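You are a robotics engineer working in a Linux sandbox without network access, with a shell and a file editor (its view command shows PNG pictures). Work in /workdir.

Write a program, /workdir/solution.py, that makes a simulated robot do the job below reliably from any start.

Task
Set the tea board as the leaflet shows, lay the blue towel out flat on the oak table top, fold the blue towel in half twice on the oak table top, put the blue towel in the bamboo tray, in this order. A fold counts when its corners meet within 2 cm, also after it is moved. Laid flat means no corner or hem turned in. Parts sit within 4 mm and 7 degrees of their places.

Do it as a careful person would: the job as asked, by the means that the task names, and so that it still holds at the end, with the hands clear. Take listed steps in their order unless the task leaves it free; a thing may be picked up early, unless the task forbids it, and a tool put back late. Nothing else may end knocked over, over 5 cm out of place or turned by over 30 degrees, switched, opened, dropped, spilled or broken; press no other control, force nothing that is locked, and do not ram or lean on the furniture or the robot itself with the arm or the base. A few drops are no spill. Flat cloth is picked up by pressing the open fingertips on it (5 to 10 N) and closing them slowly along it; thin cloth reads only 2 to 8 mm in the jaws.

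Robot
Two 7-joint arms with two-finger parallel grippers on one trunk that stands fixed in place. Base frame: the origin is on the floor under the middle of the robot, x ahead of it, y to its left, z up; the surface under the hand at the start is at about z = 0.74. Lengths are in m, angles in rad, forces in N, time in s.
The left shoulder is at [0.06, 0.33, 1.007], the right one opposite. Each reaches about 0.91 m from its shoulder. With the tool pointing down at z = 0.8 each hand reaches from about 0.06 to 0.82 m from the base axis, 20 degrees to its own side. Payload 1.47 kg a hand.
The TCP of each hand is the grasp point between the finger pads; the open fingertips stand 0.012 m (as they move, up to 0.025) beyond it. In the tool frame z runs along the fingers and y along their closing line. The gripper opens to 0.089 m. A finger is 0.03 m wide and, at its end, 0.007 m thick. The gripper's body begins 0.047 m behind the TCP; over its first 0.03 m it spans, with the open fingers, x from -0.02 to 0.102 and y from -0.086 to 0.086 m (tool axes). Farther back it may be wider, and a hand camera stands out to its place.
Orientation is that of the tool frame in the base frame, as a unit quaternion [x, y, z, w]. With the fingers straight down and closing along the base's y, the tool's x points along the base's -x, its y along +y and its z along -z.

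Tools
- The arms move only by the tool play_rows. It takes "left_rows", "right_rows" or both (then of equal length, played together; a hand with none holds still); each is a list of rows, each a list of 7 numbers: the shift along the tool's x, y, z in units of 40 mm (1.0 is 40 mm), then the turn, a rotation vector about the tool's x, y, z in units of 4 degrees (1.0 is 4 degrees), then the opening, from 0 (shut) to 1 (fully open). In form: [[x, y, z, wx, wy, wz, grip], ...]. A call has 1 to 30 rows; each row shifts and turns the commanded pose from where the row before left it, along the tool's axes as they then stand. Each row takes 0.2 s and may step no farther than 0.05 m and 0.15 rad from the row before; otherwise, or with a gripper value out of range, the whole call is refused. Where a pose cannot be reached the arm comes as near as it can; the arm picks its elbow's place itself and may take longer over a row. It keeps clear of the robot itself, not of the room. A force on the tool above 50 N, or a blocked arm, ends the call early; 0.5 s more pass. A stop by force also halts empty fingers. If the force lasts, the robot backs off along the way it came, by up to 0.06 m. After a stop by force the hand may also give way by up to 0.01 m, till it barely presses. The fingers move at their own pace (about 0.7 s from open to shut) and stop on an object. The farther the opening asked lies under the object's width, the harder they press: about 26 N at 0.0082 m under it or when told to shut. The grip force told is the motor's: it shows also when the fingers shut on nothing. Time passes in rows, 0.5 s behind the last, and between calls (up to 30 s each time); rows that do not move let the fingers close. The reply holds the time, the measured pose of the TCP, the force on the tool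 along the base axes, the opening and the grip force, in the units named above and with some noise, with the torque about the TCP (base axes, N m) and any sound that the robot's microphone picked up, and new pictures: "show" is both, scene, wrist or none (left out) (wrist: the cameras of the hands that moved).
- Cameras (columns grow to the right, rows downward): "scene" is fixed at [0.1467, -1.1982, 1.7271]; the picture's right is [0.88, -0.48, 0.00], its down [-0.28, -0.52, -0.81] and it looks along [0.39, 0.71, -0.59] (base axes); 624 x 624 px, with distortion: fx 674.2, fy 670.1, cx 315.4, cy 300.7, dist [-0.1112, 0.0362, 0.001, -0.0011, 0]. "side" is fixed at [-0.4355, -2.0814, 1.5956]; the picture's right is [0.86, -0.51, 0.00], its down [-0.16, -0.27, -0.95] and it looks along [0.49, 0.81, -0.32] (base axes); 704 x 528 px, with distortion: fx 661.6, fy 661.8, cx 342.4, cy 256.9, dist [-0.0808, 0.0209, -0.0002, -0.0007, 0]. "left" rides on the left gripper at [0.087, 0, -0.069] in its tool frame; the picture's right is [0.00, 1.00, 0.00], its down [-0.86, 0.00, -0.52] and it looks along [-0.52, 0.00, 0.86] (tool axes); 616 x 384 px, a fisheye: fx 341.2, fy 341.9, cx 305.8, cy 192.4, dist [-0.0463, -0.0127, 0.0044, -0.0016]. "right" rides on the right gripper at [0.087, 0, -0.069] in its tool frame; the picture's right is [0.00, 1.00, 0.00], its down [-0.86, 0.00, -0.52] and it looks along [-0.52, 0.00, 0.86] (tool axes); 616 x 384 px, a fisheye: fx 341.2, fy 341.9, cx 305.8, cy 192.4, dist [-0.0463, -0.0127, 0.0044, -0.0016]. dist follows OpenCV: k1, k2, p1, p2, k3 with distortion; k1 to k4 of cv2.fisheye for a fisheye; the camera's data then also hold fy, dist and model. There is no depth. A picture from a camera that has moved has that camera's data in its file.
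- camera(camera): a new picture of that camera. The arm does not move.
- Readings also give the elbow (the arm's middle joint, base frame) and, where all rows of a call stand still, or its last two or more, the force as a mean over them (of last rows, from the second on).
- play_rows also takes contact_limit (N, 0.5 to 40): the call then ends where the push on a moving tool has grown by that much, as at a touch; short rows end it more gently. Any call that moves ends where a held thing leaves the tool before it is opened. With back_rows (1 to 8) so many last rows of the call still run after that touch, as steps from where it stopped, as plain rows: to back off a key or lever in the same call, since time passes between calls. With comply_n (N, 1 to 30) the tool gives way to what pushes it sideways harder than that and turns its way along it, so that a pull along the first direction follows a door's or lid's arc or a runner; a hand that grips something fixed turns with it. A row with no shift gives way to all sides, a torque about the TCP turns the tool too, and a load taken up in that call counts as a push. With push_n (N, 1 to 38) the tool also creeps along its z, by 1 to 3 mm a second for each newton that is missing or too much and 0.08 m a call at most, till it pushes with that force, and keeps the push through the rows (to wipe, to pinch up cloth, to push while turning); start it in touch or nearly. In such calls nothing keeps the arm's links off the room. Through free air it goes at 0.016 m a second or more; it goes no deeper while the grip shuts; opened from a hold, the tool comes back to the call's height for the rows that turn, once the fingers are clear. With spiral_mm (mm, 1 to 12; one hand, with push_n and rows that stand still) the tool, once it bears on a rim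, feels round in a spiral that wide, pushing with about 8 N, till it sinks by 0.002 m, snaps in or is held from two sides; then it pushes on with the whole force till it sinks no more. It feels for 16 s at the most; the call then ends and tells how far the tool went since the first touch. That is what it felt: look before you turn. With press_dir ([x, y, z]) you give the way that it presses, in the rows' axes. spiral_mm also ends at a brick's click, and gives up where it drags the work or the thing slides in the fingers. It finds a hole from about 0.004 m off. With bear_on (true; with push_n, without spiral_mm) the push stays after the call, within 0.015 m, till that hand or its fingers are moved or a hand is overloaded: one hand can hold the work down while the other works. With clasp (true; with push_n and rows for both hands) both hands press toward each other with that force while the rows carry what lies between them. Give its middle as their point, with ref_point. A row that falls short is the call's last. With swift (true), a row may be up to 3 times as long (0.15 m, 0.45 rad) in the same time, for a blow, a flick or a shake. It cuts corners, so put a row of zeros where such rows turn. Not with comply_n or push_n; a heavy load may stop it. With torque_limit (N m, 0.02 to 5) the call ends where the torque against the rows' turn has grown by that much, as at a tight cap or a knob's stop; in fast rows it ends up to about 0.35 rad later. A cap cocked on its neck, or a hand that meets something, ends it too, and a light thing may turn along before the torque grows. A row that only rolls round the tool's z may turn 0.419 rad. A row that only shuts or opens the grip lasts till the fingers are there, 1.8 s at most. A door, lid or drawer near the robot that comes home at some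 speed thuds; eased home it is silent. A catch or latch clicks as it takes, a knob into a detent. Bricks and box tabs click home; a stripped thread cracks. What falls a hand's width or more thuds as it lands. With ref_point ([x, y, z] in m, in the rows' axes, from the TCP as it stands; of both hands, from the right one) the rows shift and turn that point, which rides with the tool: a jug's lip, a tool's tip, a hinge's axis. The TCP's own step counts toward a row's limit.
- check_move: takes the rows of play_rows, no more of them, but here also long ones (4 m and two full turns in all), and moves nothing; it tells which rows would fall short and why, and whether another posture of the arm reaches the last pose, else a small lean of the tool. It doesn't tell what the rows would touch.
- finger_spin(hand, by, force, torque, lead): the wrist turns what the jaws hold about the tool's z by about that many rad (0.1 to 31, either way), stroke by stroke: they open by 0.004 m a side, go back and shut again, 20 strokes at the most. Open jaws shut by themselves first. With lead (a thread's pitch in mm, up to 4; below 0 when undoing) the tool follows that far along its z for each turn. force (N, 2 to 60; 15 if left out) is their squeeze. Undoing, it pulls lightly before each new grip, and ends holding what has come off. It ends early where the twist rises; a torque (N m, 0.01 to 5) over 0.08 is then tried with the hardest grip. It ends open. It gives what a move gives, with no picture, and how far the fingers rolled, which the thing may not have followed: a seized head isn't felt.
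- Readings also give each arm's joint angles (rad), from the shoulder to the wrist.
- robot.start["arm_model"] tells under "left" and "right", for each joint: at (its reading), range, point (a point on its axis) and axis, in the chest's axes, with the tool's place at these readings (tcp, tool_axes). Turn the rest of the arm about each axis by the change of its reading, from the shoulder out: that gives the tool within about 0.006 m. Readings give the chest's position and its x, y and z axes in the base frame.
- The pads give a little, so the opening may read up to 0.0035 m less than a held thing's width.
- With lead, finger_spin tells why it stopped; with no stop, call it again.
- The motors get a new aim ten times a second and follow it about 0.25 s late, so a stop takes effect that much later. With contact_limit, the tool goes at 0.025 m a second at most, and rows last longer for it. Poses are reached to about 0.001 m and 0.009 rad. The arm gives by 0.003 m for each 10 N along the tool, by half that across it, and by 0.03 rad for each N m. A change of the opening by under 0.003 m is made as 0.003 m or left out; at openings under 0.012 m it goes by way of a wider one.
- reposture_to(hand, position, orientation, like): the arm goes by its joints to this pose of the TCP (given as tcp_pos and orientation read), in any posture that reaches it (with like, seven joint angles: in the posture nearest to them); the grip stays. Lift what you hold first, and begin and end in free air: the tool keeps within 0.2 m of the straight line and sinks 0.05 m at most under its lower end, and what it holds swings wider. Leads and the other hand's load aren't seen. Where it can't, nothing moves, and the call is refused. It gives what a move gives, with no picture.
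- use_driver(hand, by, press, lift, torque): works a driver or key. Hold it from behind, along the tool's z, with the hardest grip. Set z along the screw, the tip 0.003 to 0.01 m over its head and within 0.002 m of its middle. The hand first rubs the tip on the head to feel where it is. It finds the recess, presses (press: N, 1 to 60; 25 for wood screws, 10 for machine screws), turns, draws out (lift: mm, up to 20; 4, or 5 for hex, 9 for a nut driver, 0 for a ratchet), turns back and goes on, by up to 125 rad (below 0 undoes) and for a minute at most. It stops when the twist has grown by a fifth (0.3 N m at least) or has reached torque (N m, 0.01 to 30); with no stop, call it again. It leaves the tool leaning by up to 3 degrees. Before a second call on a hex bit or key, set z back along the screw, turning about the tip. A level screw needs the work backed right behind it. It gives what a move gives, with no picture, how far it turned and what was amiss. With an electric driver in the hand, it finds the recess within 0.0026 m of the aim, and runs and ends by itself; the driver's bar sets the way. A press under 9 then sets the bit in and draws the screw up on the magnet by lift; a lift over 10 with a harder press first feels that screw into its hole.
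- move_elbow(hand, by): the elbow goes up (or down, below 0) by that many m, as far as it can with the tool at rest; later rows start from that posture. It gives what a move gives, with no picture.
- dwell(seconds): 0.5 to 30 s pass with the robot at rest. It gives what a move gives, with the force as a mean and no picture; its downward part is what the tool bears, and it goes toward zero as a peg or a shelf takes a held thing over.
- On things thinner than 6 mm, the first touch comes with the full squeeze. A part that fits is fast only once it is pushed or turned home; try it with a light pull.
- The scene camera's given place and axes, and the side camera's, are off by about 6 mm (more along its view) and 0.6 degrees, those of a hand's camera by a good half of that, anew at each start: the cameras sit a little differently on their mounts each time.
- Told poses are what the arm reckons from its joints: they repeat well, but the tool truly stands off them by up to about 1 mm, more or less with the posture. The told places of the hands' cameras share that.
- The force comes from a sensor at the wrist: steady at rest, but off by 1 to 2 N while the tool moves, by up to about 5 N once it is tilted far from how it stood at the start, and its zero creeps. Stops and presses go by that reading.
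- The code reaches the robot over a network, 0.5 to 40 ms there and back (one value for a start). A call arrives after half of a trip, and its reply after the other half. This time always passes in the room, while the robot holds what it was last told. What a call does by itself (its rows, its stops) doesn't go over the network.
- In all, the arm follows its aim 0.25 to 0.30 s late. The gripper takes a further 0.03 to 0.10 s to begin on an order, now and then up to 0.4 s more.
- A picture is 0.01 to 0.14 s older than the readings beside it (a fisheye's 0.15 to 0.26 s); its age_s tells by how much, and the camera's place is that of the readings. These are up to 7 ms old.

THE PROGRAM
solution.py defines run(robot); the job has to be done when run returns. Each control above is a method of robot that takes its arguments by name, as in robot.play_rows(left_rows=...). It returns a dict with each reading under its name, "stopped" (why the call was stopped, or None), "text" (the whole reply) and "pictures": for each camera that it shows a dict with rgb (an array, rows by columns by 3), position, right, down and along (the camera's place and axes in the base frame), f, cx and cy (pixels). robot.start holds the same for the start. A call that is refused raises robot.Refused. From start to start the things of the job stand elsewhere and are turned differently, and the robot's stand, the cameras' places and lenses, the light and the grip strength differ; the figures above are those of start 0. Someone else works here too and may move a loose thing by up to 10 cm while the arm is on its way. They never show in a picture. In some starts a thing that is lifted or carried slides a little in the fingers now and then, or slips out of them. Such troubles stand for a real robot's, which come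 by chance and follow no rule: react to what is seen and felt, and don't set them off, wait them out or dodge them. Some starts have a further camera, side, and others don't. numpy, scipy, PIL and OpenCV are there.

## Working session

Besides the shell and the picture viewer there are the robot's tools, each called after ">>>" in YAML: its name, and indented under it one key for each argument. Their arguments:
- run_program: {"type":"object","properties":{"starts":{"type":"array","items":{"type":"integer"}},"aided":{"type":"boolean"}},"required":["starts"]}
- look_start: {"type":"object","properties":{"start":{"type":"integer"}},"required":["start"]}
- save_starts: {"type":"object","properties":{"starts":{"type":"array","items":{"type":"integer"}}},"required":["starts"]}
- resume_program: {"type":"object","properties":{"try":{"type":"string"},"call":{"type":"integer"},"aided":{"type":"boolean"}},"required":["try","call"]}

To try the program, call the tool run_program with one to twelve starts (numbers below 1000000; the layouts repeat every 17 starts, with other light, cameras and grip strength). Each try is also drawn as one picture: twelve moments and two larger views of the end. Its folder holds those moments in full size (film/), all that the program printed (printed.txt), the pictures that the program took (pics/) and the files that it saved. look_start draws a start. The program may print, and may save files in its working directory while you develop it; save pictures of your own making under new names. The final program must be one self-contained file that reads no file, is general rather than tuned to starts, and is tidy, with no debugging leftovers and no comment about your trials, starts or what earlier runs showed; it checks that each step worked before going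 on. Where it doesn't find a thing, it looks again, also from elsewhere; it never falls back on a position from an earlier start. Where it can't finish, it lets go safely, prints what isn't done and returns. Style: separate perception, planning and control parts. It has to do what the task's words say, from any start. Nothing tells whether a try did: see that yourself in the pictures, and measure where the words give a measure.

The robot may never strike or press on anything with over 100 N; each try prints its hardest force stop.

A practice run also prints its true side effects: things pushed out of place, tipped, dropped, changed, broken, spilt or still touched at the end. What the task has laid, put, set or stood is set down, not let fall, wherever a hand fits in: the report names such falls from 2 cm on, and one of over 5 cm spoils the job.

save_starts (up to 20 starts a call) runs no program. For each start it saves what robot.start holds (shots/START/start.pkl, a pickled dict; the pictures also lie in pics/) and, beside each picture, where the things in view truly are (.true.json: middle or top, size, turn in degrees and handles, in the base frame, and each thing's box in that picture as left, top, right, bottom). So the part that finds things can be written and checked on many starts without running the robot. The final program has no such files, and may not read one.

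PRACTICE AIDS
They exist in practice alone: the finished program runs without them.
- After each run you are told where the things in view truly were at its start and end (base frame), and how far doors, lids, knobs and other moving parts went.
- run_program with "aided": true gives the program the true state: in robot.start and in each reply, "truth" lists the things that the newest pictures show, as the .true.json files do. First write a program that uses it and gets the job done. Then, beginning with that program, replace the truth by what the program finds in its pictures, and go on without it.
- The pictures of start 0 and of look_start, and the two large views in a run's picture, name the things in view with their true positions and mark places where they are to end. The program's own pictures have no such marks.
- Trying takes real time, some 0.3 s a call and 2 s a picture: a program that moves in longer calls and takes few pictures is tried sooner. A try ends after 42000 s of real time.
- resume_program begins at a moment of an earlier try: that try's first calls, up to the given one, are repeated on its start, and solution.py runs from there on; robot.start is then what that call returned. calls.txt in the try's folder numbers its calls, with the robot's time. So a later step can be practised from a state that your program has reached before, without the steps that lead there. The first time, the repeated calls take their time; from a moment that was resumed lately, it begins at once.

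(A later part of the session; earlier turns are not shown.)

```bash
cd /workdir; cat parts/44_cloth_plan.py
```

```text
# ---------------------------------------------------------------- planning: handling the towel

TIP = finger_reach(0.0)
NEAREST = 0.22              # that a hand on the table should come to its shoulder


@dataclass
class Hold:
    """Where the open fingertips land: to either side of a point, along a way. With a tilt the
    hand leans, so that the finger behind bears too when it lands beside the cloth.
    thickest is the most that the jaws read when they have what is meant."""
    point: np.ndarray
    way: float
    opening: float
    tilt: float = 0.0
    thickest: float = MAX_OPENING

    def pose(self, yaw, z):
        pose = Pose(at(self.point, z), yaw, self.tilt * heading(self.way))
        return pose.shifted(-finger_reach(self.opening) * pose.axes[:, 2])


def edge_hold(point, inward, depth):
    """One finger lands on the table beside the outline, the other at some depth within it."""
    return Hold(point + (depth - 0.012) / 2 * heading(inward), inward, depth + 0.012, 0.03)


@dataclass
class Lay:
    """A place for cloth of some length, and the way along which the hands drag it there."""
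    length: float
    middle: np.ndarray = field(default_factory=lambda: np.zeros(2))
    way: float = 0.0
    merit: float = 0.0

    WAYS = (0.0, math.pi)   # about which two hands can lay it
    HELD = 0.028            # of the length, in and beyond the jaws
    SLIDE = 0.075           # how far the lower hem is dragged
    ONWARD = 0.024          # how far the hands go on along the table afterward
    DESCENT = ((0.0, 0.028), (0.028, 0.0), (0.078, -0.012), (0.133, -0.032))    # way made, and the lower hem's height

    def track(self):
        """The way of the fingertips, or of the point between them, with heights over the table.
        It sinks slowly while the lower hem touches down, so that this trails and isn't tucked under."""
        free, last = self.length - self.HELD, self.length / 2 - self.HELD
        stops = [(last - free - self.SLIDE + made, free + height) for made, height in self.DESCENT]
        return np.array([at(self.middle + ahead * heading(self.way), height)
                         for ahead, height in stops + [(last - 0.024, 0.05), (last, 0.014)]])

    def leans(self):
        return [np.zeros(2)] * len(self.track())

    def lowest(self, hand):
        """How high over the table a hand's fingertips have to stay."""
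        return 0.0

    @staticmethod
    def rate_start(around, hung):
        """The room at places that the lower hem first hangs over, and their merit. It stays over the table in case it slips."""
        return around.room_at(hung) + 0.03, -np.maximum(0.05 - around.inland_at(hung).min(1), 0)

    def across(self):
        """From the right hand to the left one."""
        side = left_of(heading(self.way))
        return side if side[1] > 0 else -side

    def ends(self, hand, hands, z):
        """Where one of the hands has its fingertips at first, and at the very last."""
        aside = self.across() * math.copysign(SIDE / 2 - 0.03, SHOULDER[hand][1]) * (len(hands) == 2)
        places = self.track()[[0, -1]]
        return at(places[:, :2] + [aside, aside + self.ONWARD * heading(self.way)], z + places[:, 2].clip(self.lowest(hand)))


@dataclass
class CombLay(Lay):
    """A lay that draws the lower hem up over the table's near edge, which turns out what is tucked under."""

    WAYS = (0.0,)
    DESCENT = ((0.0, 0.028), (0.005, -0.055), (0.09, -0.085), (0.215, -0.217))

    @staticmethod
    def rate_start(around, hung):
        return around.room_at(hung) + 0.085, -3 * abs(around.inland_at(hung) + 0.03).max(1)

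    def leans(self):
        """The fingers point back at first if the arms would be cramped otherwise."""
        nearest = min(norm((self.ends(hand, SHOULDER, 0.0)[0] - SHOULDER[hand])[:2]) for hand in SHOULDER)
        return [-share * cramped_lean(nearest) * heading(self.way) for share in (1, 1, 0.5, 0, 0, 0)]


def cramped_lean(reach):
    """How far a hand has to lean toward its shoulder, for a place so near to that."""
    return float(np.clip((NEAREST + 0.02 - reach) / 0.25, 0.0, 0.4))


@dataclass
class Grasp:
    """Holds for one hand or both, the yaws to take them at, and how far the hands turn afterward."""
    holds: dict
    yaws: dict
    turn: float
    merit: float


class Surroundings:
    """The bare table that the towel may lie on, the things that the hands must keep clear of,
    and the places that a hand has failed to get to."""

    def __init__(self, table, board, tray, clutter, z, barred):
        self.z, self.barred, self.tray = z, barred, tray
        rim, outs = tray.rim(41)
        self.clutter = np.vstack([clutter] + [at(rim + side * 0.003 * outs, z + TRAY_RIM) for side in (-1, 1)])
        self.inland = table.inland()
        on_board = np.all(abs(turned(MAP_GRID - board.middle[:2], -board.yaw)) < BOARD_SIZE / 2, -1)
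        free = table.surface() & (self.inland > 0.005) & ~on_board & (tray.beyond(MAP_GRID) > 0.003)
        self.room = (ndimage.distance_transform_edt(free) - ndimage.distance_transform_edt(~free) - 0.5) * MAP_STEP

    def room_at(self, points):
        """How far points are from anything but bare table."""
        return self.room[map_cells(points)]

    def inland_at(self, points):
        return self.inland[map_cells(points)]

    def is_barred(self, hand, hold):
        """Whether the hand has failed to get there, or might pinch the tray's wall through the cloth."""
        swept = hold.point + np.linspace(-0.5, 0.5, 9)[:, None] * hold.opening * heading(hold.way)
        swept = swept[:, None] + np.linspace(-0.015, 0.015, 5)[:, None] * left_of(heading(hold.way))
        return (abs(self.tray.beyond(swept)).min() < 0.006
                or any(hand == other and norm(hold.point - place) < 0.02 for other, place in self.barred))


def tips_pose(place, yaw, lean):
    """The pose with the shut fingertips at a place."""
    pose = Pose(place, yaw, np.asarray(lean))
    return pose.shifted(-TIP * pose.axes[:, 2])


def lower_finger_at(place, yaw, way, lean, opening):
    """The pose of a hand that leans back against a way, with its lower fingertip's inner edge at a place."""
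    pose = Pose(place, yaw, -lean * heading(way))
    across = at(-heading(way) * math.cos(lean), math.sin(lean))
    return pose.shifted(opening / 2 * across - finger_reach(opening) * pose.axes[:, 2])


def fingertips_at(hand, place, yaw, lean=(0.0, 0.0)):
    """The same, leaning outward if the arm needs that."""
    outward = unit(place[:2] - SHOULDER[hand][:2])
    for angle in np.arange(0.0, 1.2, 0.05):
        pose = tips_pose(place, yaw, lean + outward * angle)
        if arm_stretch(hand, pose) < EASY_STRETCH + 0.03 * (place[2] < 0.8):
            break
    return pose


def closing_line(pose, way):
    """The level line that a hand's fingers close along, in the sense nearer to a way."""
    line = unit(at(pose.axes[:, 1], 0.0))
    return line * np.sign(line[:2] @ heading(way))


def hand_points(pose, opening):
    """Points all over a hand, as clutter for the other one."""
    shares = np.array(list(itertools.product((0, 0.5, 1), (0, 1), (0, 0.5, 1))))
    local = np.vstack([low + shares * (high - low) for low, high in hand_boxes(opening)])
    return pose.p + np.vstack([local, local * [1, -1, 1]]) @ pose.axes.T


def arms_apart(places):
    """How far the right arm stays to the right of the left hand, and the left arm to the left of the right one."""
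    gaps = []
    for hand, side in (("right", 1), ("left", -1)):
        arm, other = places[hand] - SHOULDER[hand][:2], places[OTHER[hand]] - SHOULDER[hand][:2]
        beyond = other @ unit(arm) > norm(arm)
        gaps.append(norm(other - arm) if beyond else side * other @ left_of(unit(arm)))
    return min(gaps)


def plan_lay(around, hands, lay, width, ways):
    """The lay at its best place and along the best of the ways; or None. With no width, the cloth
    hangs from a tip."""
    half, along = lay.length / 2, np.linspace(0, 1, 7)[:, None]
    edge = np.array([[half, 0], [half, width / 2], [-half, width / 2], [-half, 0]] if width else
                    [[half, 0], [half, 0.03], [-0.3 * half, 0.11], [-half, 0.02]])
    shape = np.vstack([a + along * (b - a) for a, b in zip(edge, edge[1:])])
    shape = np.vstack([shape, shape * [1, -1], shape * [1, 0]])
    slid = shape[shape[:, 0] < -0.9 * half] - [lay.SLIDE, 0.0]
    middles = MAP_GRID[::2][around.room[::2] > 0.07]

    def merits(way):
        room, merit = lay.rate_start(around, middles[:, None] + turned(slid, way))
        room = np.hstack([room, around.room_at(middles[:, None] + turned(shape, way))])
        merit -= (10 * np.mean(np.maximum(0.05 - room, 0) ** 2, 1) / 0.05 + 4 * np.maximum(0.008 - room.min(1), 0)
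                  + 0.02 * abs(math.sin(way)) * (len(hands) == 2))
        for hand in SHOULDER:
            merit -= 0.5 * (np.linalg.norm(middles - SHOULDER[hand][:2], axis=1) - 0.62).clip(0)
        for hand in hands:
            ends = replace(lay, way=way).ends(hand, hands, 0.0)
            for place, limit in zip(ends, (0.66 - 0.5 * (lay.length - SIDE), 0.67)):
                reach = np.linalg.norm(middles + place[:2] - SHOULDER[hand][:2], axis=1)
                merit -= np.maximum(reach - limit, NEAREST - reach).clip(0) + 0.02 * reach / len(hands)
        return merit

    def hands_fit(placed):
        return all(max(hand_room(fingertips_at(hand, placed.ends(hand, hands, around.z)[1], placed.way + side),
                                 0.04, around.clutter) for side in (-math.pi / 2, math.pi / 2)) > 0.009 for hand in hands)

    table = np.array([merits(way) for way in ways])
    ranked = zip(*np.unravel_index(np.argsort(-table, axis=None)[:3000:6], table.shape))
    return next(filter(hands_fit, (replace(lay, middle=middles[j], way=ways[i], merit=table[i, j]) for i, j in ranked)), None)


def plan_grasp(holds, around, yaws_now, turn=0.0, lay=None):
    """The best yaws for holds, such that the hands still fit when they have turned by turn and
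    stand at the end of the lay. The merit is the least room; None if there is none."""
    def options(hand):
        hold, found = holds[hand], []
        for yaw in wrap(hold.way + math.pi / 2, math.pi) + math.pi * np.arange(-3, 4):
            first = hung = last = hold.pose(yaw, around.z)
            if lay:
                hung, last = (fingertips_at(hand, lay.ends(hand, holds, around.z)[k], yaw + turn, lay.leans()[k]) for k in (0, -1))
            if all(wrist_allows(hand, pose) for pose in (first, hung, last)) and not around.is_barred(hand, hold):
                room = min(3 * hand_room(first, hold.opening, around.clutter) - 0.009,
                           3 * hand_room(last, 0.03, around.clutter) - 0.009,
                           FULL_STRETCH - arm_stretch(hand, first), norm(hold.point - SHOULDER[hand][:2]) - NEAREST + 0.02)
                found.append((first, last, room))
        return found

    best = None
    for choice in itertools.product(*map(options, holds)):
        room = min(0.03, *(room for _, _, room in choice))
        if len(choice) == 2:
            opening = max(hold.opening for hold in holds.values())
            room = min(room, *(hand_room(choice[0][k], opening, hand_points(choice[1][k], opening)) - 0.012 for k in (0, 1)))
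        yaws = {hand: first.yaw for hand, (first, _, _) in zip(holds, choice)}
        merit = room - 0.0005 * sum(abs(yaws[hand] - yaws_now[hand]) for hand in holds)
        if room > 0 and (best is None or merit > best.merit):
            best = Grasp(holds, yaws, turn, merit)
    return best


# ---------------------------------------------------------------- planning: spreading the towel

def hold_at(cloth, index, depth):
    return edge_hold(cloth.outline[index], angle_of(cloth.inward[index]), depth)


def corner_holds(cloth, corner, side, depth):
    """Holds on one side of a corner (0 is the counterclockwise one), each with its worth."""
    inward = angle_of(corner.sides[side]) + (math.pi / 2, -math.pi / 2)[side]
    for inset, worth in ((0.022, 1.0), (0.036, 0.7), (0.052, 0.4)):
        distances = np.linalg.norm(cloth.outline - corner.point - (inset + 0.4 * corner.missing) * corner.sides[side], axis=1)
        index = np.argmin(distances)
        if inset < 0.03 or (distances[index] < 0.005 and cloth.inward[index] @ heading(inward) > 0.92):
            yield edge_hold(cloth.outline[index], inward, depth), worth


def hold_pairs(cloth, depth):
    """Pairs of holds as (worth, hold, hold, whether both are at corners). Hung from the two ends
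    of a hem the towel comes flat; from a corner and another place it shows that corner's neighbour."""
    def is_direct(first, last):
        way = cloth.stretch(first, last)
        return len(way) * cloth.PACE < 1.15 * norm(cloth.outline[way[0]] - cloth.outline[way[-1]]) + 0.02

    def fullness(apart):
        """A side that is shorter than the others has a hem turned in across it."""
        nearly_open = cloth.frame and cloth.area > 0.7 * SIDE ** 2
        return 0.4 if nearly_open and apart < min(cloth.frame.sides.max(), SIDE) - 0.02 else 1.0

    straight = np.exp(-(ndimage.maximum_filter1d(abs(cloth.bends(7)), 11, mode="wrap") / 0.7) ** 2)
    for a, b in itertools.permutations(cloth.corners, 2):
        apart, direct = norm(a.point - b.point), is_direct(a.index, b.index)
        if 0.14 < apart < SIDE + 0.02:
            worth = a.chance * b.chance * (1.0 if direct else 0.55) * min(1.0, 0.2 + 3 * apart) * fullness(apart)
            for (first, x), (second, y) in itertools.product(corner_holds(cloth, a, 0, depth), corner_holds(cloth, b, 1, depth)):
                yield worth * x * y, first, second, direct and apart > SIDE - 0.04
    for corner, side in itertools.product(cloth.corners, (0, 1)):
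        for index in range(0, len(cloth.outline), 6):
            ends = (corner.index, index) if side == 0 else (index, corner.index)
            way, apart = cloth.stretch(*ends), norm(cloth.outline[index] - corner.point)
            if 0.14 < apart < SIDE and len(way) < 0.55 * len(cloth.outline):
                on_hem = cloth.hem[way].mean() * cloth.hem[index] * is_direct(*ends)
                worth = (corner.chance * straight[index] * (0.08 + 0.14 * cloth.level[index] + 1.5 * apart * on_hem)
                         * min(1.0, 0.3 / (len(way) * cloth.PACE)) * fullness(apart))
                for first, x in corner_holds(cloth, corner, side, depth):
                    yield worth * x, first, hold_at(cloth, index, depth), False


def peel_pairs(cloth, open_side):
    """Pairs of small pinches on the upper half of a doubled towel, near the long edge that faces open_side."""
    frame = cloth.frame
    edge = max(np.argsort(frame.sides)[2:], key=lambda edge: np.subtract(*frame.between(edge, 0.5)) @ heading(open_side))

    def hold(share):
        near, far = frame.between(edge, share)
        return Hold(near + 0.034 * unit(far - near), angle_of(far - near), 0.034, thickest=0.0035)
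< truncated lines 298-335 >
...ange(-20, 21, 5)))
            lay = lays[way, whole_hem]
            if lay is None:
                continue
            turn = wrap(angle_of(lay.across()) - angle_of(across))
            grasp = plan_grasp({"right": right, "left": left}, around, yaws_now, turn, lay)
            merit = grasp and worth * (0.85 + 5 * grasp.merit) * (1 - 0.1 * abs(turn)) * math.exp(2 * lay.merit)
            if grasp and merit > best_worth:
                best, best_worth = (grasp, lay), merit
    return best


def plan_turn(hand, hold, facing, lay, around, yaws_now):
    """A grasp for one hand, which then turns what faces one way into the way of the lay; or None."""
    turn = wrap(lay.way - facing)
    grasps = [plan_grasp({hand: hold}, around, yaws_now, choice, lay) for choice in (turn, turn - math.copysign(2 * math.pi, turn))]
    return max(filter(None, grasps), key=lambda grasp: grasp.merit - 0.003 * abs(grasp.turn), default=None)


def best_plan(plans):
    return max((plan for plan in plans if plan[0]), default=None,
               key=lambda plan: plan[0].merit + plan[1].merit - 0.004 * abs(plan[0].turn))


def plan_tip_lay(around, hand):
    return plan_lay(around, [hand], Lay(1.3 * SIDE), 0.0, np.radians(np.arange(0, 360, 15)))


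def plan_hanging(holds, around, yaws_now, middle):
    """A grasp for one hand at the worthiest hold that it can take, and a lay; or None."""
    lays = {hand: plan_tip_lay(around, hand) for hand in SHOULDER}
    for _, hold in sorted(holds, key=lambda entry: -entry[0]):
        plan = best_plan((plan_turn(hand, hold, angle_of(hold.point - middle), lay, around, yaws_now), lay)
                         for hand, lay in lays.items() if lay)
        if plan:
            return plan
    return None


def plan_one_hand_spread(cloth, around, yaws_now, depth):
    """Like plan_two_hand_spread, for one hand: hung from one tip, all of the cloth comes loose."""
    holds = [(worth * (0.2 + corner.chance + max(0.0, corner.sides[0] @ corner.sides[1])), hold)
             for corner in cloth.corners for side in (0, 1) for hold, worth in corner_holds(cloth, corner, side, depth)]
    holds += [(0.1 * cloth.level[index], hold_at(cloth, index, depth)) for index in range(0, len(cloth.outline), 12)]
    return plan_hanging(holds, around, yaws_now, cloth.middle)


def plan_unfold(open_side, cloth, around, yaws_now, opening):
    """The same for a towel that lies in layers, which are thought to be loose toward open_side.
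    A small pinch on top of them takes only the uppermost."""
    holds = [(unit(corner.point - cloth.middle) @ heading(open_side),
              Hold(corner.point + 0.042 * unit(corner.sides.sum(0)), angle_of(side), opening))
             for corner in cloth.corners for side in corner.sides]
    holds += [(-1.0, Hold(cloth.middle + 0.01 * way, angle_of(way), opening)) for way in spokes(6)]
    return plan_hanging(holds, around, yaws_now, cloth.middle)


def corner_strokes(frame, leeway):
    """Strokes out along the diagonal at the corners that look short."""
    inwards = [unit(frame.corners.mean(0) - corner) for corner in frame.corners]
    return [Hold(corner + max(0.048, 2 * gap + 0.004) * inward, angle_of(inward), 0.08)
            for corner, inward, gap in zip(frame.corners, inwards, frame.gaps) if gap > leeway]


def hem_strokes(cloth, way, leeway):
    """Strokes across the hem that faces a way, where that looks short; the shortest place first."""
    found = []
    for share in np.linspace(0.15, 0.85, 8):
        near, far = cloth.frame.between(cloth.frame.facing(way), share)
        line = near + np.linspace(-0.015, 0.03, 46)[:, None] * unit(far - near)
        point = line[np.argmax(cloth.at(cloth.mask * 1.0, line) > 0.5)]
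        found.append((SIDE - norm(far - point) - 0.004 * abs(share - 0.5), Hold(point, angle_of(far - near), 0.05)))
    return [stroke for short, stroke in sorted(found, key=lambda entry: -entry[0]) if short > leeway]


def plan_stroke(stroke, around, yaws_now):
    grasps = [plan_grasp({hand: stroke}, around, yaws_now) for hand in SHOULDER]
    return max(filter(None, grasps), default=None,
               key=lambda grasp: grasp.merit - 0.05 * norm(stroke.point - SHOULDER[next(iter(grasp.holds))][:2]))


# ---------------------------------------------------------------- planning: folding and stowing
# For the first fold the towel's middle line is pinched up, so that the halves hang side by side. They are
# laid down with one end on the tray's rim, where a finger gets under both layers to turn that end over.

@dataclass
class Wall:
    """A place on a side of the tray: its outer foot, and a way from there into the tray."""
    foot: np.ndarray
    way: float

    def places(self, *stops):
        """Places by how far they are past the wall and over the table."""
        return np.array([at(self.foot + past * heading(self.way), height) for past, height in stops])


def tray_walls(tray):
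    return [Wall(tray.middle - (TRAY_HALF + 0.0025) * heading(way), way) for way in tray.yaw + np.arange(4) * math.pi / 2]


def wall_toward(tray, place):
    return max(tray_walls(tray), key=lambda wall: heading(wall.way) @ (tray.middle - place))


@dataclass
class FoldLay(Lay):
    """The lay of the first fold, along a wall. The fingers point back along the cloth at its end,
    and all the way if the arms would be cramped otherwise."""
    wall: Wall = None
    first_lean: float = 0.0

    OVER = 0.027            # how far the towel's end lies past the wall
    ONWARD = 0.0
    DESCENT = ((0.0, 0.045), (0.02, 0.022), (0.055, 0.009), (0.085, 0.0), (0.12, -0.013), (0.147, -0.034))
    LEANS = (0.0, 0.0, 0.0, 0.0, 0.0, 0.12, 0.42, 0.6)

    def leans(self):
        return [-max(lean, self.first_lean) * heading(self.way) for lean in self.LEANS]

    def rim_hand(self):
        return "left" if self.across() @ heading(self.wall.way) > 0 else "right"

    def lowest(self, hand):
        return (TRAY_RIM + 0.017) * (hand == self.rim_hand())


@dataclass
class Flip(Wall):
    """The second fold. The once folded towel lies along the way, from far before the wall to over past it."""
    far: float
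    over: float
    yaw: float = 0.0
    last_lean: float = 0.7

    LEAN, OPENING = 0.95, 0.06          # of the hand as it scoops
    SPAN = 0.288                        # from end to end, as it lies over the wall
    FREE = 0.009                        # of the end past the wall, what stays outside the jaws
    ARC = ((0.234, 0.065), (0.197, 0.1), (0.145, 0.115), (0.088, 0.105), (0.036, 0.07), (0.007, 0.037), (0.0, 0.019))
    LEANS = (-0.7, -0.6, -0.45, -0.2, 0.15, 0.5, 0.7)

    def finger_at(self, past, height, opening, z):
        return lower_finger_at(self.places((past, z + height))[0], self.yaw, self.way, self.LEAN, opening)

    def scoop_poses(self, z):
        """The hand's way down into the tray and under the towel's end."""
        stops = (self.over + 0.045, 0.07), (self.over + 0.03, 0.026), (self.over + 0.028, 0.0145), (0.01, 0.0145)
        return [self.finger_at(past, height, self.OPENING, z) for past, height in stops]

    def bite(self, z, again):
        """The poses and openings of the hand as it shuts. The lower finger waits for the upper one, or the end
        would slide off it. An end that has stood on edge between them is lifted before they shut again."""
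        if again:
            openings = [0.016, 0.028, 0.028, 0.028, *np.linspace(0.028, 0.0, 6), 0.0, 0.0]
            heights = np.interp(range(len(openings)), (1, 3), (0.0245, 0.032))
        else:
            openings = [*np.linspace(self.OPENING, 0.0, 11), 0.0, 0.0]
            heights = np.interp(openings, (0.0, 0.024), (0.0245, 0.0145))
        return [self.finger_at(0.0095, height, max(opening, 0.003), z) for opening, height in zip(openings, heights)], openings

    def arc(self, z):
        """The hand's way over to the far end. It turns late: the cloth, bent round the
        fingertips, is stiffer, and its corners do not droop. The upper half comes
        to lie a little beyond the lower one, so that the fold stands off the table."""
        end = (self.over + self.SPAN - self.far) / 2 - self.FREE - self.far
        places = self.places(*[(end + short, z + height) for short, height in self.ARC])
        return [tips_pose(place, self.yaw, min(lean, self.last_lean) * heading(self.way)) for place, lean in zip(places, self.LEANS)]

    def fitted(self, hand, around):
        """With the yaw and the greatest last lean that leave the hand room and the arm reach; and the least of those."""
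        def room(flip):
            poses = flip.scoop_poses(around.z) + flip.arc(around.z)
            away = poses[-1].shifted(at(-0.03 * heading(self.way), 0.018))
            if not all(wrist_allows(hand, pose) for pose in poses):
                return -1.0
            return min(hand_room(away, 0.03, around.clutter), *(FULL_STRETCH - arm_stretch(hand, pose) for pose in poses))

        flips = [replace(self, yaw=yaw, last_lean=lean) for lean in (0.7, 0.6, 0.5, 0.4, 0.25)
                 for yaw in wrap(self.way + math.pi / 2, math.pi) + math.pi * np.arange(-2, 3)]
        best = max(flips, key=lambda flip: min(room(flip), 0.008) + 0.002 * flip.last_lean)
        return best, room(best)


def plan_fold_lay(around):
    """The best lay for the first fold that leads away from the robot."""
    def rated(wall, way, shift):
        foot = wall.foot + shift * heading(way)
        lay = FoldLay(SIDE / 2, foot + (FoldLay.OVER - SIDE / 2) * heading(wall.way), way, wall=wall)
        lying = foot + turned(plane_grid((FoldLay.OVER - SIDE, -SIDE / 4), (-0.03, SIDE / 4 + 0.001), SIDE / 12), wall.way)
        first, last = np.transpose([[norm((end - SHOULDER[hand])[:2]) for end in lay.ends(hand, SHOULDER, 0.0)] for hand in SHOULDER])
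        flip, room = Flip(foot, wall.way, SIDE - FoldLay.OVER, FoldLay.OVER).fitted(lay.rim_hand(), around)
        lacks = (around.room_at(lying).min() - 0.012, around.room_at(lying - lay.SLIDE * heading(way)).min() + 0.01,
                 room - 0.008, 0.7 - last.max(), 0.2 * (first.min() - 0.18))
        return replace(lay, merit=4 * np.minimum(lacks, 0).sum() + 0.04 * flip.last_lean - 0.2 * abs(shift - 0.025),
                       first_lean=cramped_lean(first.min()))

    return max((rated(wall, wall.way + side, shift) for wall in tray_walls(around.tray) for side in (-math.pi / 2, math.pi / 2)
                for shift in np.arange(-0.005, 0.046, 0.01) if math.cos(wall.way + side) > 0.6), key=lambda lay: lay.merit)


def plan_first_fold(cloth, around, yaws_now):
    """A grasp on both ends of a middle line of the flat towel, and a lay; or None."""
    lay, plans = plan_fold_lay(around), []
    for edge in (0, 1):
        lines = [cloth.frame.between(edge, share) for share in (0.085, 0.915)]
        right, left = sorted((Hold(cloth.halfway(a, b), angle_of(b - a), 0.044, thickest=0.0045)
                              for a, b in lines), key=lambda hold: hold.point[1])
        if arms_apart({"left": left.point, "right": right.point}) > 0.13:
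            turn = wrap(angle_of(lay.across()) - angle_of(left.point - right.point))
            plans.append((plan_grasp({"right": right, "left": left}, around, yaws_now, turn, lay), lay))
    return best_plan(plans)


def plan_second_fold(cloth, hand, around):
    """The flip for a once folded towel; None unless one end of it lies a little way past a wall."""
    wall = wall_toward(around.tray, cloth.middle)
    near, far = cloth.frame.between(cloth.frame.facing(wall.way), 0.5)
    near = cloth.view.slide_to(at(near, around.z + 0.004), around.z + TRAY_RIM + 0.005)[:2]
    way = angle_of(near - far)
    over = (near - wall.foot) @ heading(wall.way) / max(math.cos(way - wall.way), 0.1)
    foot = near - over * heading(way)
    if not (0.011 < over < 0.055 and norm(foot - wall.foot) < 0.07 and abs(wrap(way - wall.way)) < 0.3):
        return None
    flip, room = Flip(foot, way, norm(foot - far), over).fitted(hand, around)
    return flip if room > 0 else None


@dataclass
class Stowing:
    """The folded towel's way into the tray. A leaning hand takes it by its nose, the second fold,
    which stands a little off the table, and draws it over a wall."""
    nose: np.ndarray
    way: float              # that the nose faces
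    wall: Wall
    yaw: float

    LEAN, OPENING = 0.55, 0.04

    def pose(self, opening, z):
        """The hand as it shuts: its lower finger slides along the table and under the nose."""
        before = np.interp(opening, (0.008, self.OPENING), (-0.014, 0.012))
        tip = at(self.nose + before * heading(self.way), z + 0.007 * math.sin(self.LEAN))
        return lower_finger_at(tip, self.yaw, self.way, self.LEAN, max(opening, 0.005))

    def turn(self):
        return wrap(self.wall.way - self.way)

    def poses(self, z):
        """The hand's way with the towel."""
        end = TRAY_HALF + SIDE / 4 - 0.012
        places = self.wall.places((-0.04, 0.04), (0.02, 0.046), (end - 0.025, 0.044), (end, TRAY_FLOOR + 0.014))
        return [tips_pose(at(self.nose - 0.002 * heading(self.way), z + 0.018), self.yaw, -self.LEAN * heading(self.way))] + [
            tips_pose(place + z * UP, self.yaw + self.turn(), -lean * heading(self.wall.way))
            for place, lean in zip(places, (0.7, 0.7, 0.6, 0.45))]


def plan_stowing(cloth, hand, fold, around):
    """The stowing of a towel whose second fold faces about that way; None if the hand cannot do it."""
    def room(stowing):
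        first = stowing.pose(stowing.OPENING, around.z)
        poses = [first] + stowing.poses(around.z)
        if not all(wrist_allows(hand, pose) for pose in poses):
            return -1.0
        return min(hand_room(first, stowing.OPENING, around.clutter), *(FULL_STRETCH - arm_stretch(hand, pose) for pose in poses))

    nose, tail = cloth.frame.between(cloth.frame.facing(fold), 0.5)
    way, wall = angle_of(nose - tail), wall_toward(around.tray, cloth.middle)
    best = max((Stowing(nose, way, wall, yaw) for yaw in wrap(way + math.pi / 2, math.pi) + math.pi * np.arange(-2, 3)), key=room)
    return best if room(best) > 0 else None


def plan_pats(cloth, open_side, hand, around, yaw_now, depths):
    """Poses of the shut fingertips on the plane of the folded towel, at depths within the corner
    that faces open_side; None if the hand cannot get there."""
    corner = max(cloth.frame.corners, key=lambda corner: corner @ heading(open_side))
    inward = unit(cloth.frame.corners.mean(0) - corner)
    for yaw in sorted(wrap(angle_of(inward) + math.pi / 2, math.pi) + math.pi * np.arange(-2, 3), key=lambda yaw: abs(yaw - yaw_now)):
        poses = [tips_pose(at(corner + depth * inward, cloth.z), yaw, (0.0, 0.0)) for depth in depths]
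        if all(wrist_allows(hand, pose) and arm_stretch(hand, pose) < FULL_STRETCH and hand_room(pose, 0.0, around.clutter) > 0.002
               for pose in poses):
            return poses
    return None
```

```bash
cd /workdir; cat parts/24_table_sight.py parts/25_tray_sight.py; cat parts/75_cloth_hands.py
```

```text
# ---------------------------------------------------------------- perception: the table

MAP_LOW, MAP_HIGH, MAP_STEP = (0.1, -0.8), (1.05, 0.8), 0.005
MAP_GRID = plane_grid(MAP_LOW, MAP_HIGH, MAP_STEP)


def map_cells(points):
    cells = np.round((np.asarray(points)[..., :2] - MAP_LOW) / MAP_STEP).astype(int)
    return tuple(np.moveaxis(np.clip(cells, 0, np.array(MAP_GRID.shape[:2]) - 1), -1, 0))


def biggest_patch(mask):
    labels, count = ndimage.label(mask)
    return labels == 1 + np.argmax(np.bincount(labels.ravel())[1:]) if count else mask


class TableMap:
    """Where bare table top has been seen, and where something else."""

    def __init__(self):
        self.top = np.zeros(MAP_GRID.shape[:2], bool)
        self.seen = np.zeros_like(self.top)
        self.oak, self.other = np.zeros(self.top.shape), np.zeros(self.top.shape)

    def add(self, view, z):
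        tones, seen = view.sample(at(MAP_GRID, z))
        seen &= np.linalg.norm(MAP_GRID - view.place[:2], axis=-1) < 1.3 * (view.place[2] - z)
        oak = biggest_patch(ndimage.binary_opening((is_oak(tones) > 0.5) & seen, np.ones((3, 3))))
        self.top |= oak
        self.seen |= seen
        self.oak += oak
        self.other += seen & ~oak & (is_blue(tones) < 0.5)

    def add_under(self, points):
        """Counts in the table under something that stands on it."""
        covered = np.zeros_like(self.top)
        covered[map_cells(points)] = True
        self.top |= ndimage.binary_dilation(covered, np.ones((5, 5)))

    def inland(self):
        """How far each place lies inside the table's near edge and its two ends. The floor can
        look like oak in one picture, but it does not end along a straight line in all of them."""
        share = (self.oak + 1e-3) / (self.oak + self.other + 2e-3)
        drops = -np.dstack([ndimage.gaussian_filter(share, 1.5, order=order) for order in ((1, 0), (0, 1))])
        known = ndimage.binary_erosion(self.seen, np.ones((7, 7)))
        places = MAP_GRID - MAP_GRID[self.oak > self.other].mean(0)

        def edge(out, among):
            offsets = np.round(places[among] @ out / MAP_STEP).astype(int).clip(0)
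            steps = np.bincount(offsets, drops[among] @ out * (offsets > 0), 1)
            return steps.max(), out, np.argmax(steps) * MAP_STEP - places @ out

        _, out, inside = max((edge(heading(angle), known) for angle in np.radians(np.arange(160, 200.1, 0.5))),
                             key=lambda found: found[0])
        ends = [edge(side * left_of(out), known & (abs(inside - 0.1) < 0.1)) for side in (-1, 1)]
        return np.min([inside] + [distance for strength, _, distance in ends if strength > 3], axis=0)

    def surface(self):
        """The table top with the gaps closed that things on it leave."""
        padded = np.pad(biggest_patch(self.top), 12)
        closed = ndimage.binary_closing(padded, np.ones((21, 21)))
        return ndimage.binary_fill_holes(closed)[12:-12, 12:-12]

    def backdrop(self, z):
        """Points of what leans at the far side of the table: the leaflet, or the wall."""
        surface, points = self.surface(), []
        rises = np.arange(0.0, 0.28, 0.015)
        for j in range(0, surface.shape[1], 2):
            on = np.flatnonzero(surface[:, j])
            if len(on) < 30:
                continue
            ends = np.flatnonzero(~surface[:, j] & self.seen[:, j] & (np.arange(len(surface)) > on[29]))
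            if len(ends):
                points.append(at(MAP_GRID[ends[0], j] + rises[:, None] * [0.48, 0.0], z + rises))
        return np.vstack(points) if points else np.zeros((0, 3))


def towel_points(views, z):
    """Points over the towel, as high as a crumpled one may stand."""
    blue, bare = np.zeros(MAP_GRID.shape[:2], bool), np.zeros(MAP_GRID.shape[:2], bool)
    for view in views:
        tones, seen = view.sample(at(MAP_GRID, z + 0.01))
        blue |= seen & (is_blue(tones) > 0.5)
        bare |= seen & (is_oak(tones) > 0.5)
    cloth = ndimage.binary_closing(blue & ~bare, np.ones((3, 3)))
    cloth = biggest_patch(ndimage.binary_opening(cloth, np.ones((3, 3))))
    heights = np.minimum(0.06, 0.01 + 2.0 * MAP_STEP * ndimage.distance_transform_edt(cloth))
    return at(MAP_GRID[cloth], z + heights[cloth])


# ---------------------------------------------------------------- perception: the tray

TRAY_HALF, TRAY_RIM, TRAY_FLOOR = 0.1, 0.022, 0.005


@dataclass
class Tray:
    middle: np.ndarray
    yaw: float
    quality: float = 0.0

    def rim(self, count=30):
        """Points along the middle of the rim, and the ways out from them."""
        outs = np.repeat(turned(spokes(4), self.yaw), count, axis=0)
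        along = np.tile(np.linspace(-1, 1, count), 4)[:, None] * turned(outs, math.pi / 2)
        return self.middle + TRAY_HALF * (outs + along), outs

    def beyond(self, points):
        """How far points lie outside the rim; negative inside."""
        return np.max(abs(turned(np.asarray(points)[..., :2] - self.middle, -self.yaw)), -1) - TRAY_HALF


def rim_contrast(view, points, outs, z):
    """How much lighter wood is at points than beside them, where a wall would face the camera."""
    toward = np.sign(np.sum((view.place[:2] - points) * outs, -1, keepdims=True))
    (top, seen), (wall, seen_too) = (view.sample(at(points + toward * outs * by, z + TRAY_RIM)) for by in (0.0, 0.0055))
    wooden = (np.minimum(top[..., 2], wall[..., 2]) > -0.14) & (np.maximum(top[..., 1], wall[..., 1]) < 0.11)
    usable = seen & seen_too & (np.minimum(top[..., 2], wall[..., 2]) > -0.3)
    return np.tanh((top[..., 0] - wall[..., 0]) / 0.15) * (wooden & usable), usable


def fit_tray(view, tray, z, least=30):
    """Measures a tray near where it was; its quality is the share of the rim in view that fits."""
    def contrast(values):
        return rim_contrast(view, *Tray(values[:2], values[2]).rim(), z)

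    guess = np.array([*tray.middle, tray.yaw])
    values = optimize.minimize(lambda v: 50 * norm((v - guess) * [1, 1, 0.1]) - contrast(v)[0].sum(), guess, method="Nelder-Mead",
                               options={"initial_simplex": guess + np.vstack([np.zeros(3), np.diag([0.003, 0.003, 0.02])]),
                                        "xatol": 2e-4, "fatol": 0.05}).x
    found, usable = contrast(values)
    return Tray(values[:2], values[2], float(np.sum(found > 0.25) / max(usable.sum(), least)))


def find_tray(view, z):
    """The tray, if most of it is in the picture."""
    step = 0.003
    grid = plane_grid(view.place[:2] - 0.55, view.place[:2] + 0.55, step)
    patch = plane_grid((-0.141, -0.141), (0.142, 0.142), step)
    candidates = []
    for yaw in np.radians(np.arange(-45, 45, 3.75)):
        score = 0.0
        for out in turned(np.eye(2), yaw):
            lines = (abs(abs(patch @ out) - TRAY_HALF) < 0.6 * step) & (abs(patch @ left_of(out)) < TRAY_HALF)
            contrast = rim_contrast(view, grid, out, z)[0].astype(np.float32)
            score = score + cv2.filter2D(contrast, -1, (lines / lines.sum()).astype(np.float32), borderType=cv2.BORDER_CONSTANT)
        i, j = np.unravel_index(np.argmax(score), score.shape)
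        candidates.append(Tray(grid[i, j], yaw, score[i, j] / 2))
    best = fit_tray(view, max(candidates, key=lambda tray: tray.quality), z, 85)
    return best if best.quality > 0.75 else None


# ---------------------------------------------------------------- control: hands on the towel

class ClothHands:
    """Pinches the towel with one hand or two, moves it by the fingertips and lets go of it."""

    EMPTY = 0.0007          # jaws that close to less than this hold nothing
    ONE_LAYER, TWO_LAYERS, FOUR_LAYERS = 0.0013, 0.0022, 0.003          # the least that they read
    ON_EDGE = 0.006         # and the least when cloth stands crosswise between them
    FIRM = 14.0             # the squeeze of jaws that have come to their end
    ASIDE = 0.22            # how far outward a hand waits that has nothing to do

    def __init__(self, station):
        self.station, self.arms, self.z = station, station.arms, station.z
        self.hands = []

    def tips(self, hand):
        pose = self.arms.pose(hand)
        return pose.p + TIP * pose.axes[:, 2]

    def middle(self):
        return np.mean([self.tips(hand) for hand in self.hands], axis=0)

    def yaws(self):
        return {hand: self.arms.pose(hand).yaw for hand in SHOULDER}

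    def holding(self):
        return [hand for hand in self.hands if self.arms.opening(hand) > self.EMPTY]

    def approach(self, grasp, shut=False):
        """Brings the hands over their holds; a hand that has none gets out of the way."""
        poses = {hand: hold.pose(grasp.yaws[hand], self.z).shifted(0.07 * UP) for hand, hold in grasp.holds.items()}
        openings = {hand: 0.0 if shut else hold.opening for hand, hold in grasp.holds.items()}
        if len(poses) == 1:
            other = OTHER[next(iter(poses))]
            return self.station.travel({**poses, other: self.station.home(other, self.ASIDE)}, openings, rest=1, ceiling=0.15)
        across = poses["left"].p - poses["right"].p
        more = unit(across) * max(0.0, 0.26 - norm(across)) / 2 + 0.055 * UP
        wide = {"left": poses["left"].shifted(more), "right": poses["right"].shifted(more * [-1, -1, 1])}
        return self.station.travel(wide, openings, ceiling=0.15) and \
            self.arms.move({hand: [within_reach(hand, pose)] for hand, pose in poses.items()}, speed=0.15, rest=1)

    def touch_down(self, poses):
        """Lowers the hands to poses in which the fingertips would be on the table; False if something is in the way."""
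        self.hands = list(poses)
        if not self.arms.move({hand: [pose.shifted(0.028 * UP)] for hand, pose in poses.items()}, speed=0.12):
            return False
        self.arms.move({hand: [pose.shifted(0.004 * UP)] for hand, pose in poses.items()}, speed=0.025, contact_limit=8)
        return all(self.arms.pose(hand).p[2] < pose.p[2] + 0.018 for hand, pose in poses.items())

    def pinch(self, grasp):
        """Presses the open fingertips down and shuts them slowly; True if every hand has what it should."""
        if not self.touch_down({hand: hold.pose(grasp.yaws[hand], self.z) for hand, hold in grasp.holds.items()}):
            return False
        hold = max(grasp.holds.values(), key=lambda hold: hold.opening)
        self.arms.jaws(dict.fromkeys(self.hands, 0.0), rows=round(hold.opening / 0.0068), before=6, after=1, push_n=7)
        for rise in (0.0055, 0.002, 0.0):           # fingers that drag on the table may not shut until they are eased
            if min(map(self.arms.squeeze, self.hands)) < self.FIRM:
                self.arms.move({hand: [self.arms.pose(hand).shifted(rise * UP)] for hand in self.hands}, speed=0.03, rest=2)
        return all(self.ONE_LAYER < self.arms.opening(hand) < hold.thickest and self.tips(hand)[2] < self.z + 0.018
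                   for hand in self.hands)

    def scoop(self, hand, flip):
        """Slips the lower finger under the end that rests on a wall, and shuts the upper one on it."""
        self.hands = [hand]
        poses = flip.scoop_poses(self.z)
        if not (self.arms.go(hand, poses[1], speed=0.08) and self.arms.go(hand, *poses[2:], speed=0.025, contact_limit=6)):
            return False
        for again in (False, True):
            if self.arms.glide(hand, *flip.bite(self.z, again)) and self.arms.opening(hand) < self.ON_EDGE:
                return self.arms.opening(hand) > self.TWO_LAYERS
        return False

    def nip(self, hand, stowing, thickest):
        """Feels for the table with the lower finger, and slides that under the nose while the jaws shut.
        True if they have all of the layers, and those lie flat."""
        self.hands = [hand]
        first = stowing.pose(stowing.OPENING, self.z)
        if not self.arms.go(hand, first.shifted(0.008 * UP), speed=0.08):
            return False
        self.arms.go(hand, first.shifted(-0.003 * UP), speed=0.01, contact_limit=2.5)
        z = self.z + np.clip(self.arms.pose(hand).p[2] - first.p[2], -0.002, 0.0015) + 0.0006
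        openings = [*np.linspace(stowing.OPENING, 0.0, 10), 0.0, 0.0]
        return (self.arms.glide(hand, [stowing.pose(opening, z) for opening in openings], openings)
                and self.FOUR_LAYERS < self.arms.opening(hand) < thickest)

    def smooth(self, grasp):
        """Presses the shut fingertips on the cloth and opens them, which draws out a crease."""
        (hand, hold), = grasp.holds.items()
        if self.touch_down({hand: replace(hold, opening=0.0).pose(grasp.yaws[hand], self.z)}):
            self.arms.jaws({hand: hold.opening}, rows=round(hold.opening / 0.008), before=3, after=1, push_n=5)
        self.lift_off()

    def pat(self, hand, pose):
        """Presses the shut fingertips on the folded towel; returns the height at which they come to rest."""
        self.hands, over = [hand], pose.shifted(0.03 * UP)
        self.arms.go(hand, self.arms.pose(hand).at_height(over.p[2]), over, pose.shifted(0.005 * UP), speed=0.08)
        self.arms.jaws({hand: 0.0}, rows=9, push_n=5)
        return self.tips(hand)[2]

    def carry(self, way, turns=None, leans=None, slack=0.0, speed=0.2, lowest=lambda hand: 0.0, **options):
        """Takes the point between the fingertips along a way; turns and leans, if given, are the
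        hands' at each stop. True if it got there with the cloth in all hands."""
        paths, way = {}, np.array(way)
        for hand in self.hands:
            offset, yaw = (self.tips(hand) - self.middle())[:2], self.arms.pose(hand).yaw
            places = at(way, way[:, 2].clip(self.z + lowest(hand)))
            paths[hand] = [fingertips_at(hand, place + at(turned(offset - slack / 2 * unit(offset), turn), 0.0), yaw + turn, lean)
                           for place, turn, lean in zip(places, turns or [0.0] * len(way), leans or [(0, 0)] * len(way))]
        return self.arms.move(paths, speed=speed, **options) and self.holding() == self.hands

    def stretch(self, most):
        """Draws the hands apart until the cloth is taut."""
        apart = norm(self.tips("left") - self.tips("right"))
        if apart < most - 0.004:
            self.carry([self.middle()], slack=apart - most, speed=0.014, contact_limit=2.5)

    def hang(self, lay, turn, speed):
        """Lifts the cloth and turns it on the way to the start of the lay."""
        start, first = self.middle(), lay.track()[0] + self.z * UP
        high = at(lay.middle if lay.length > 0.75 * SIDE else start, first[2])
        rise = [start + 0.04 * UP, at((2 * start + high) / 3, self.z + 0.62 * (high[2] - self.z)), high]
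        shares = (0.25, 0.5, 0.75, 1.0)
        return self.carry(rise + [high + share * (first - high) for share in shares],
                          [0, 0, 0] + [share * turn for share in shares], [(0, 0)] * 3 + [share * lay.leans()[0] for share in shares],
                          slack=0.003, speed=speed, rest=2)

    def lay_down(self, lay, speed):
        return self.carry(lay.track() + self.z * UP, leans=lay.leans(), slack=0.004, speed=speed, lowest=lay.lowest, rest=1)

    def tip_over(self, way):
        """Lets go of an edge that was dragged along a way, and flattens it where it was held."""
        if not self.carry([at(self.middle()[:2] + 0.005 * heading(way), self.z + 0.006)], speed=0.03):
            return False
        poses = {hand: self.arms.pose(hand).shifted((self.z - self.tips(hand)[2]) * UP) for hand in self.hands}
        self.arms.jaws(dict.fromkeys(self.hands, 0.03), rows=2)
        self.across(poses, way, (0.0, 0.028), (0.018, 0.028), speed=0.1)
        self.across(poses, way, (0.018, 0.028), openings=dict.fromkeys(self.hands, 0.0), rest=1)
        if self.holding():
            return False
        self.flatten(poses, way)
        return True

    def smooth_hem(self, grasp):
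        (hand, hold), = grasp.holds.items()
        poses, self.hands = {hand: fingertips_at(hand, at(hold.point, self.z), grasp.yaws[hand])}, [hand]
        self.across(poses, hold.way + math.pi, (0.018, 0.028), speed=0.1)
        self.flatten(poses, hold.way + math.pi)

    def flatten(self, poses, way):
        """An edge that was pinched stands curled, and would be tucked under if pressed as it is.
        So the shut fingertips tip it inward first, and then draw it flat along a way."""
        self.across(poses, way, (0.017, 0.021), (-0.01, 0.006), speed=0.035, rest=1)
        self.arms.jaws(dict.fromkeys(self.hands, 0.0), rows=4, before=3, push_n=4,
                       shifts={hand: 0.022 * closing_line(pose, way) for hand, pose in poses.items()})
        self.lift_off()

    def across(self, poses, way, *stops, **options):
        """Moves the hands across an edge, through stops that lie out from the poses and over them."""
        self.arms.move({hand: [pose.shifted(out * closing_line(pose, way) + height * UP) for out, height in stops]
                        for hand, pose in poses.items()}, **options)

    def lift_off(self):
        self.arms.move({hand: [self.arms.pose(hand).shifted(0.06 * UP)] for hand in self.hands}, speed=0.1)

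    def turn_over(self, flip):
        return self.arms.go(self.hands[0], *flip.arc(self.z), speed=0.1, rest=1) and self.holding() == self.hands

    def draw(self, stowing):
        return self.arms.go(self.hands[0], *stowing.poses(self.z), speed=0.08, rest=1) and self.holding() == self.hands

    def set_down(self, place):
        """Brings held cloth down on the table as it comes, as near to a place as the arms allow."""
        for share in (1.0, 0.5, 0.0):
            here = self.middle()
            over = here + share * (at(place, min(here[2], self.z + 0.22)) - here)
            if here[2] > self.z + 0.035 and self.holding():
                self.hands = self.holding()
                self.carry([over, at(over, self.z + 0.025)], speed=0.12)

    def let_go(self, way=None, back=0.03):
        """Opens the jaws and lifts them, drawing them some way back off the cloth."""
        away = np.zeros(2) if way is None else back * heading(way)
        self.arms.jaws(dict.fromkeys(self.hands, 0.05 if way is None else 0.01 + 0.6 * back), rows=2)
        poses = {hand: self.arms.pose(hand) for hand in self.hands}
        self.arms.move({hand: [fingertips_at(hand, self.tips(hand) + by, pose.yaw, pose.lean)
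                               for by in (at(away, 0.02), at(1.15 * away, 0.07))]
                        for hand, pose in poses.items()}, speed=0.1)
        self.hands = []
```

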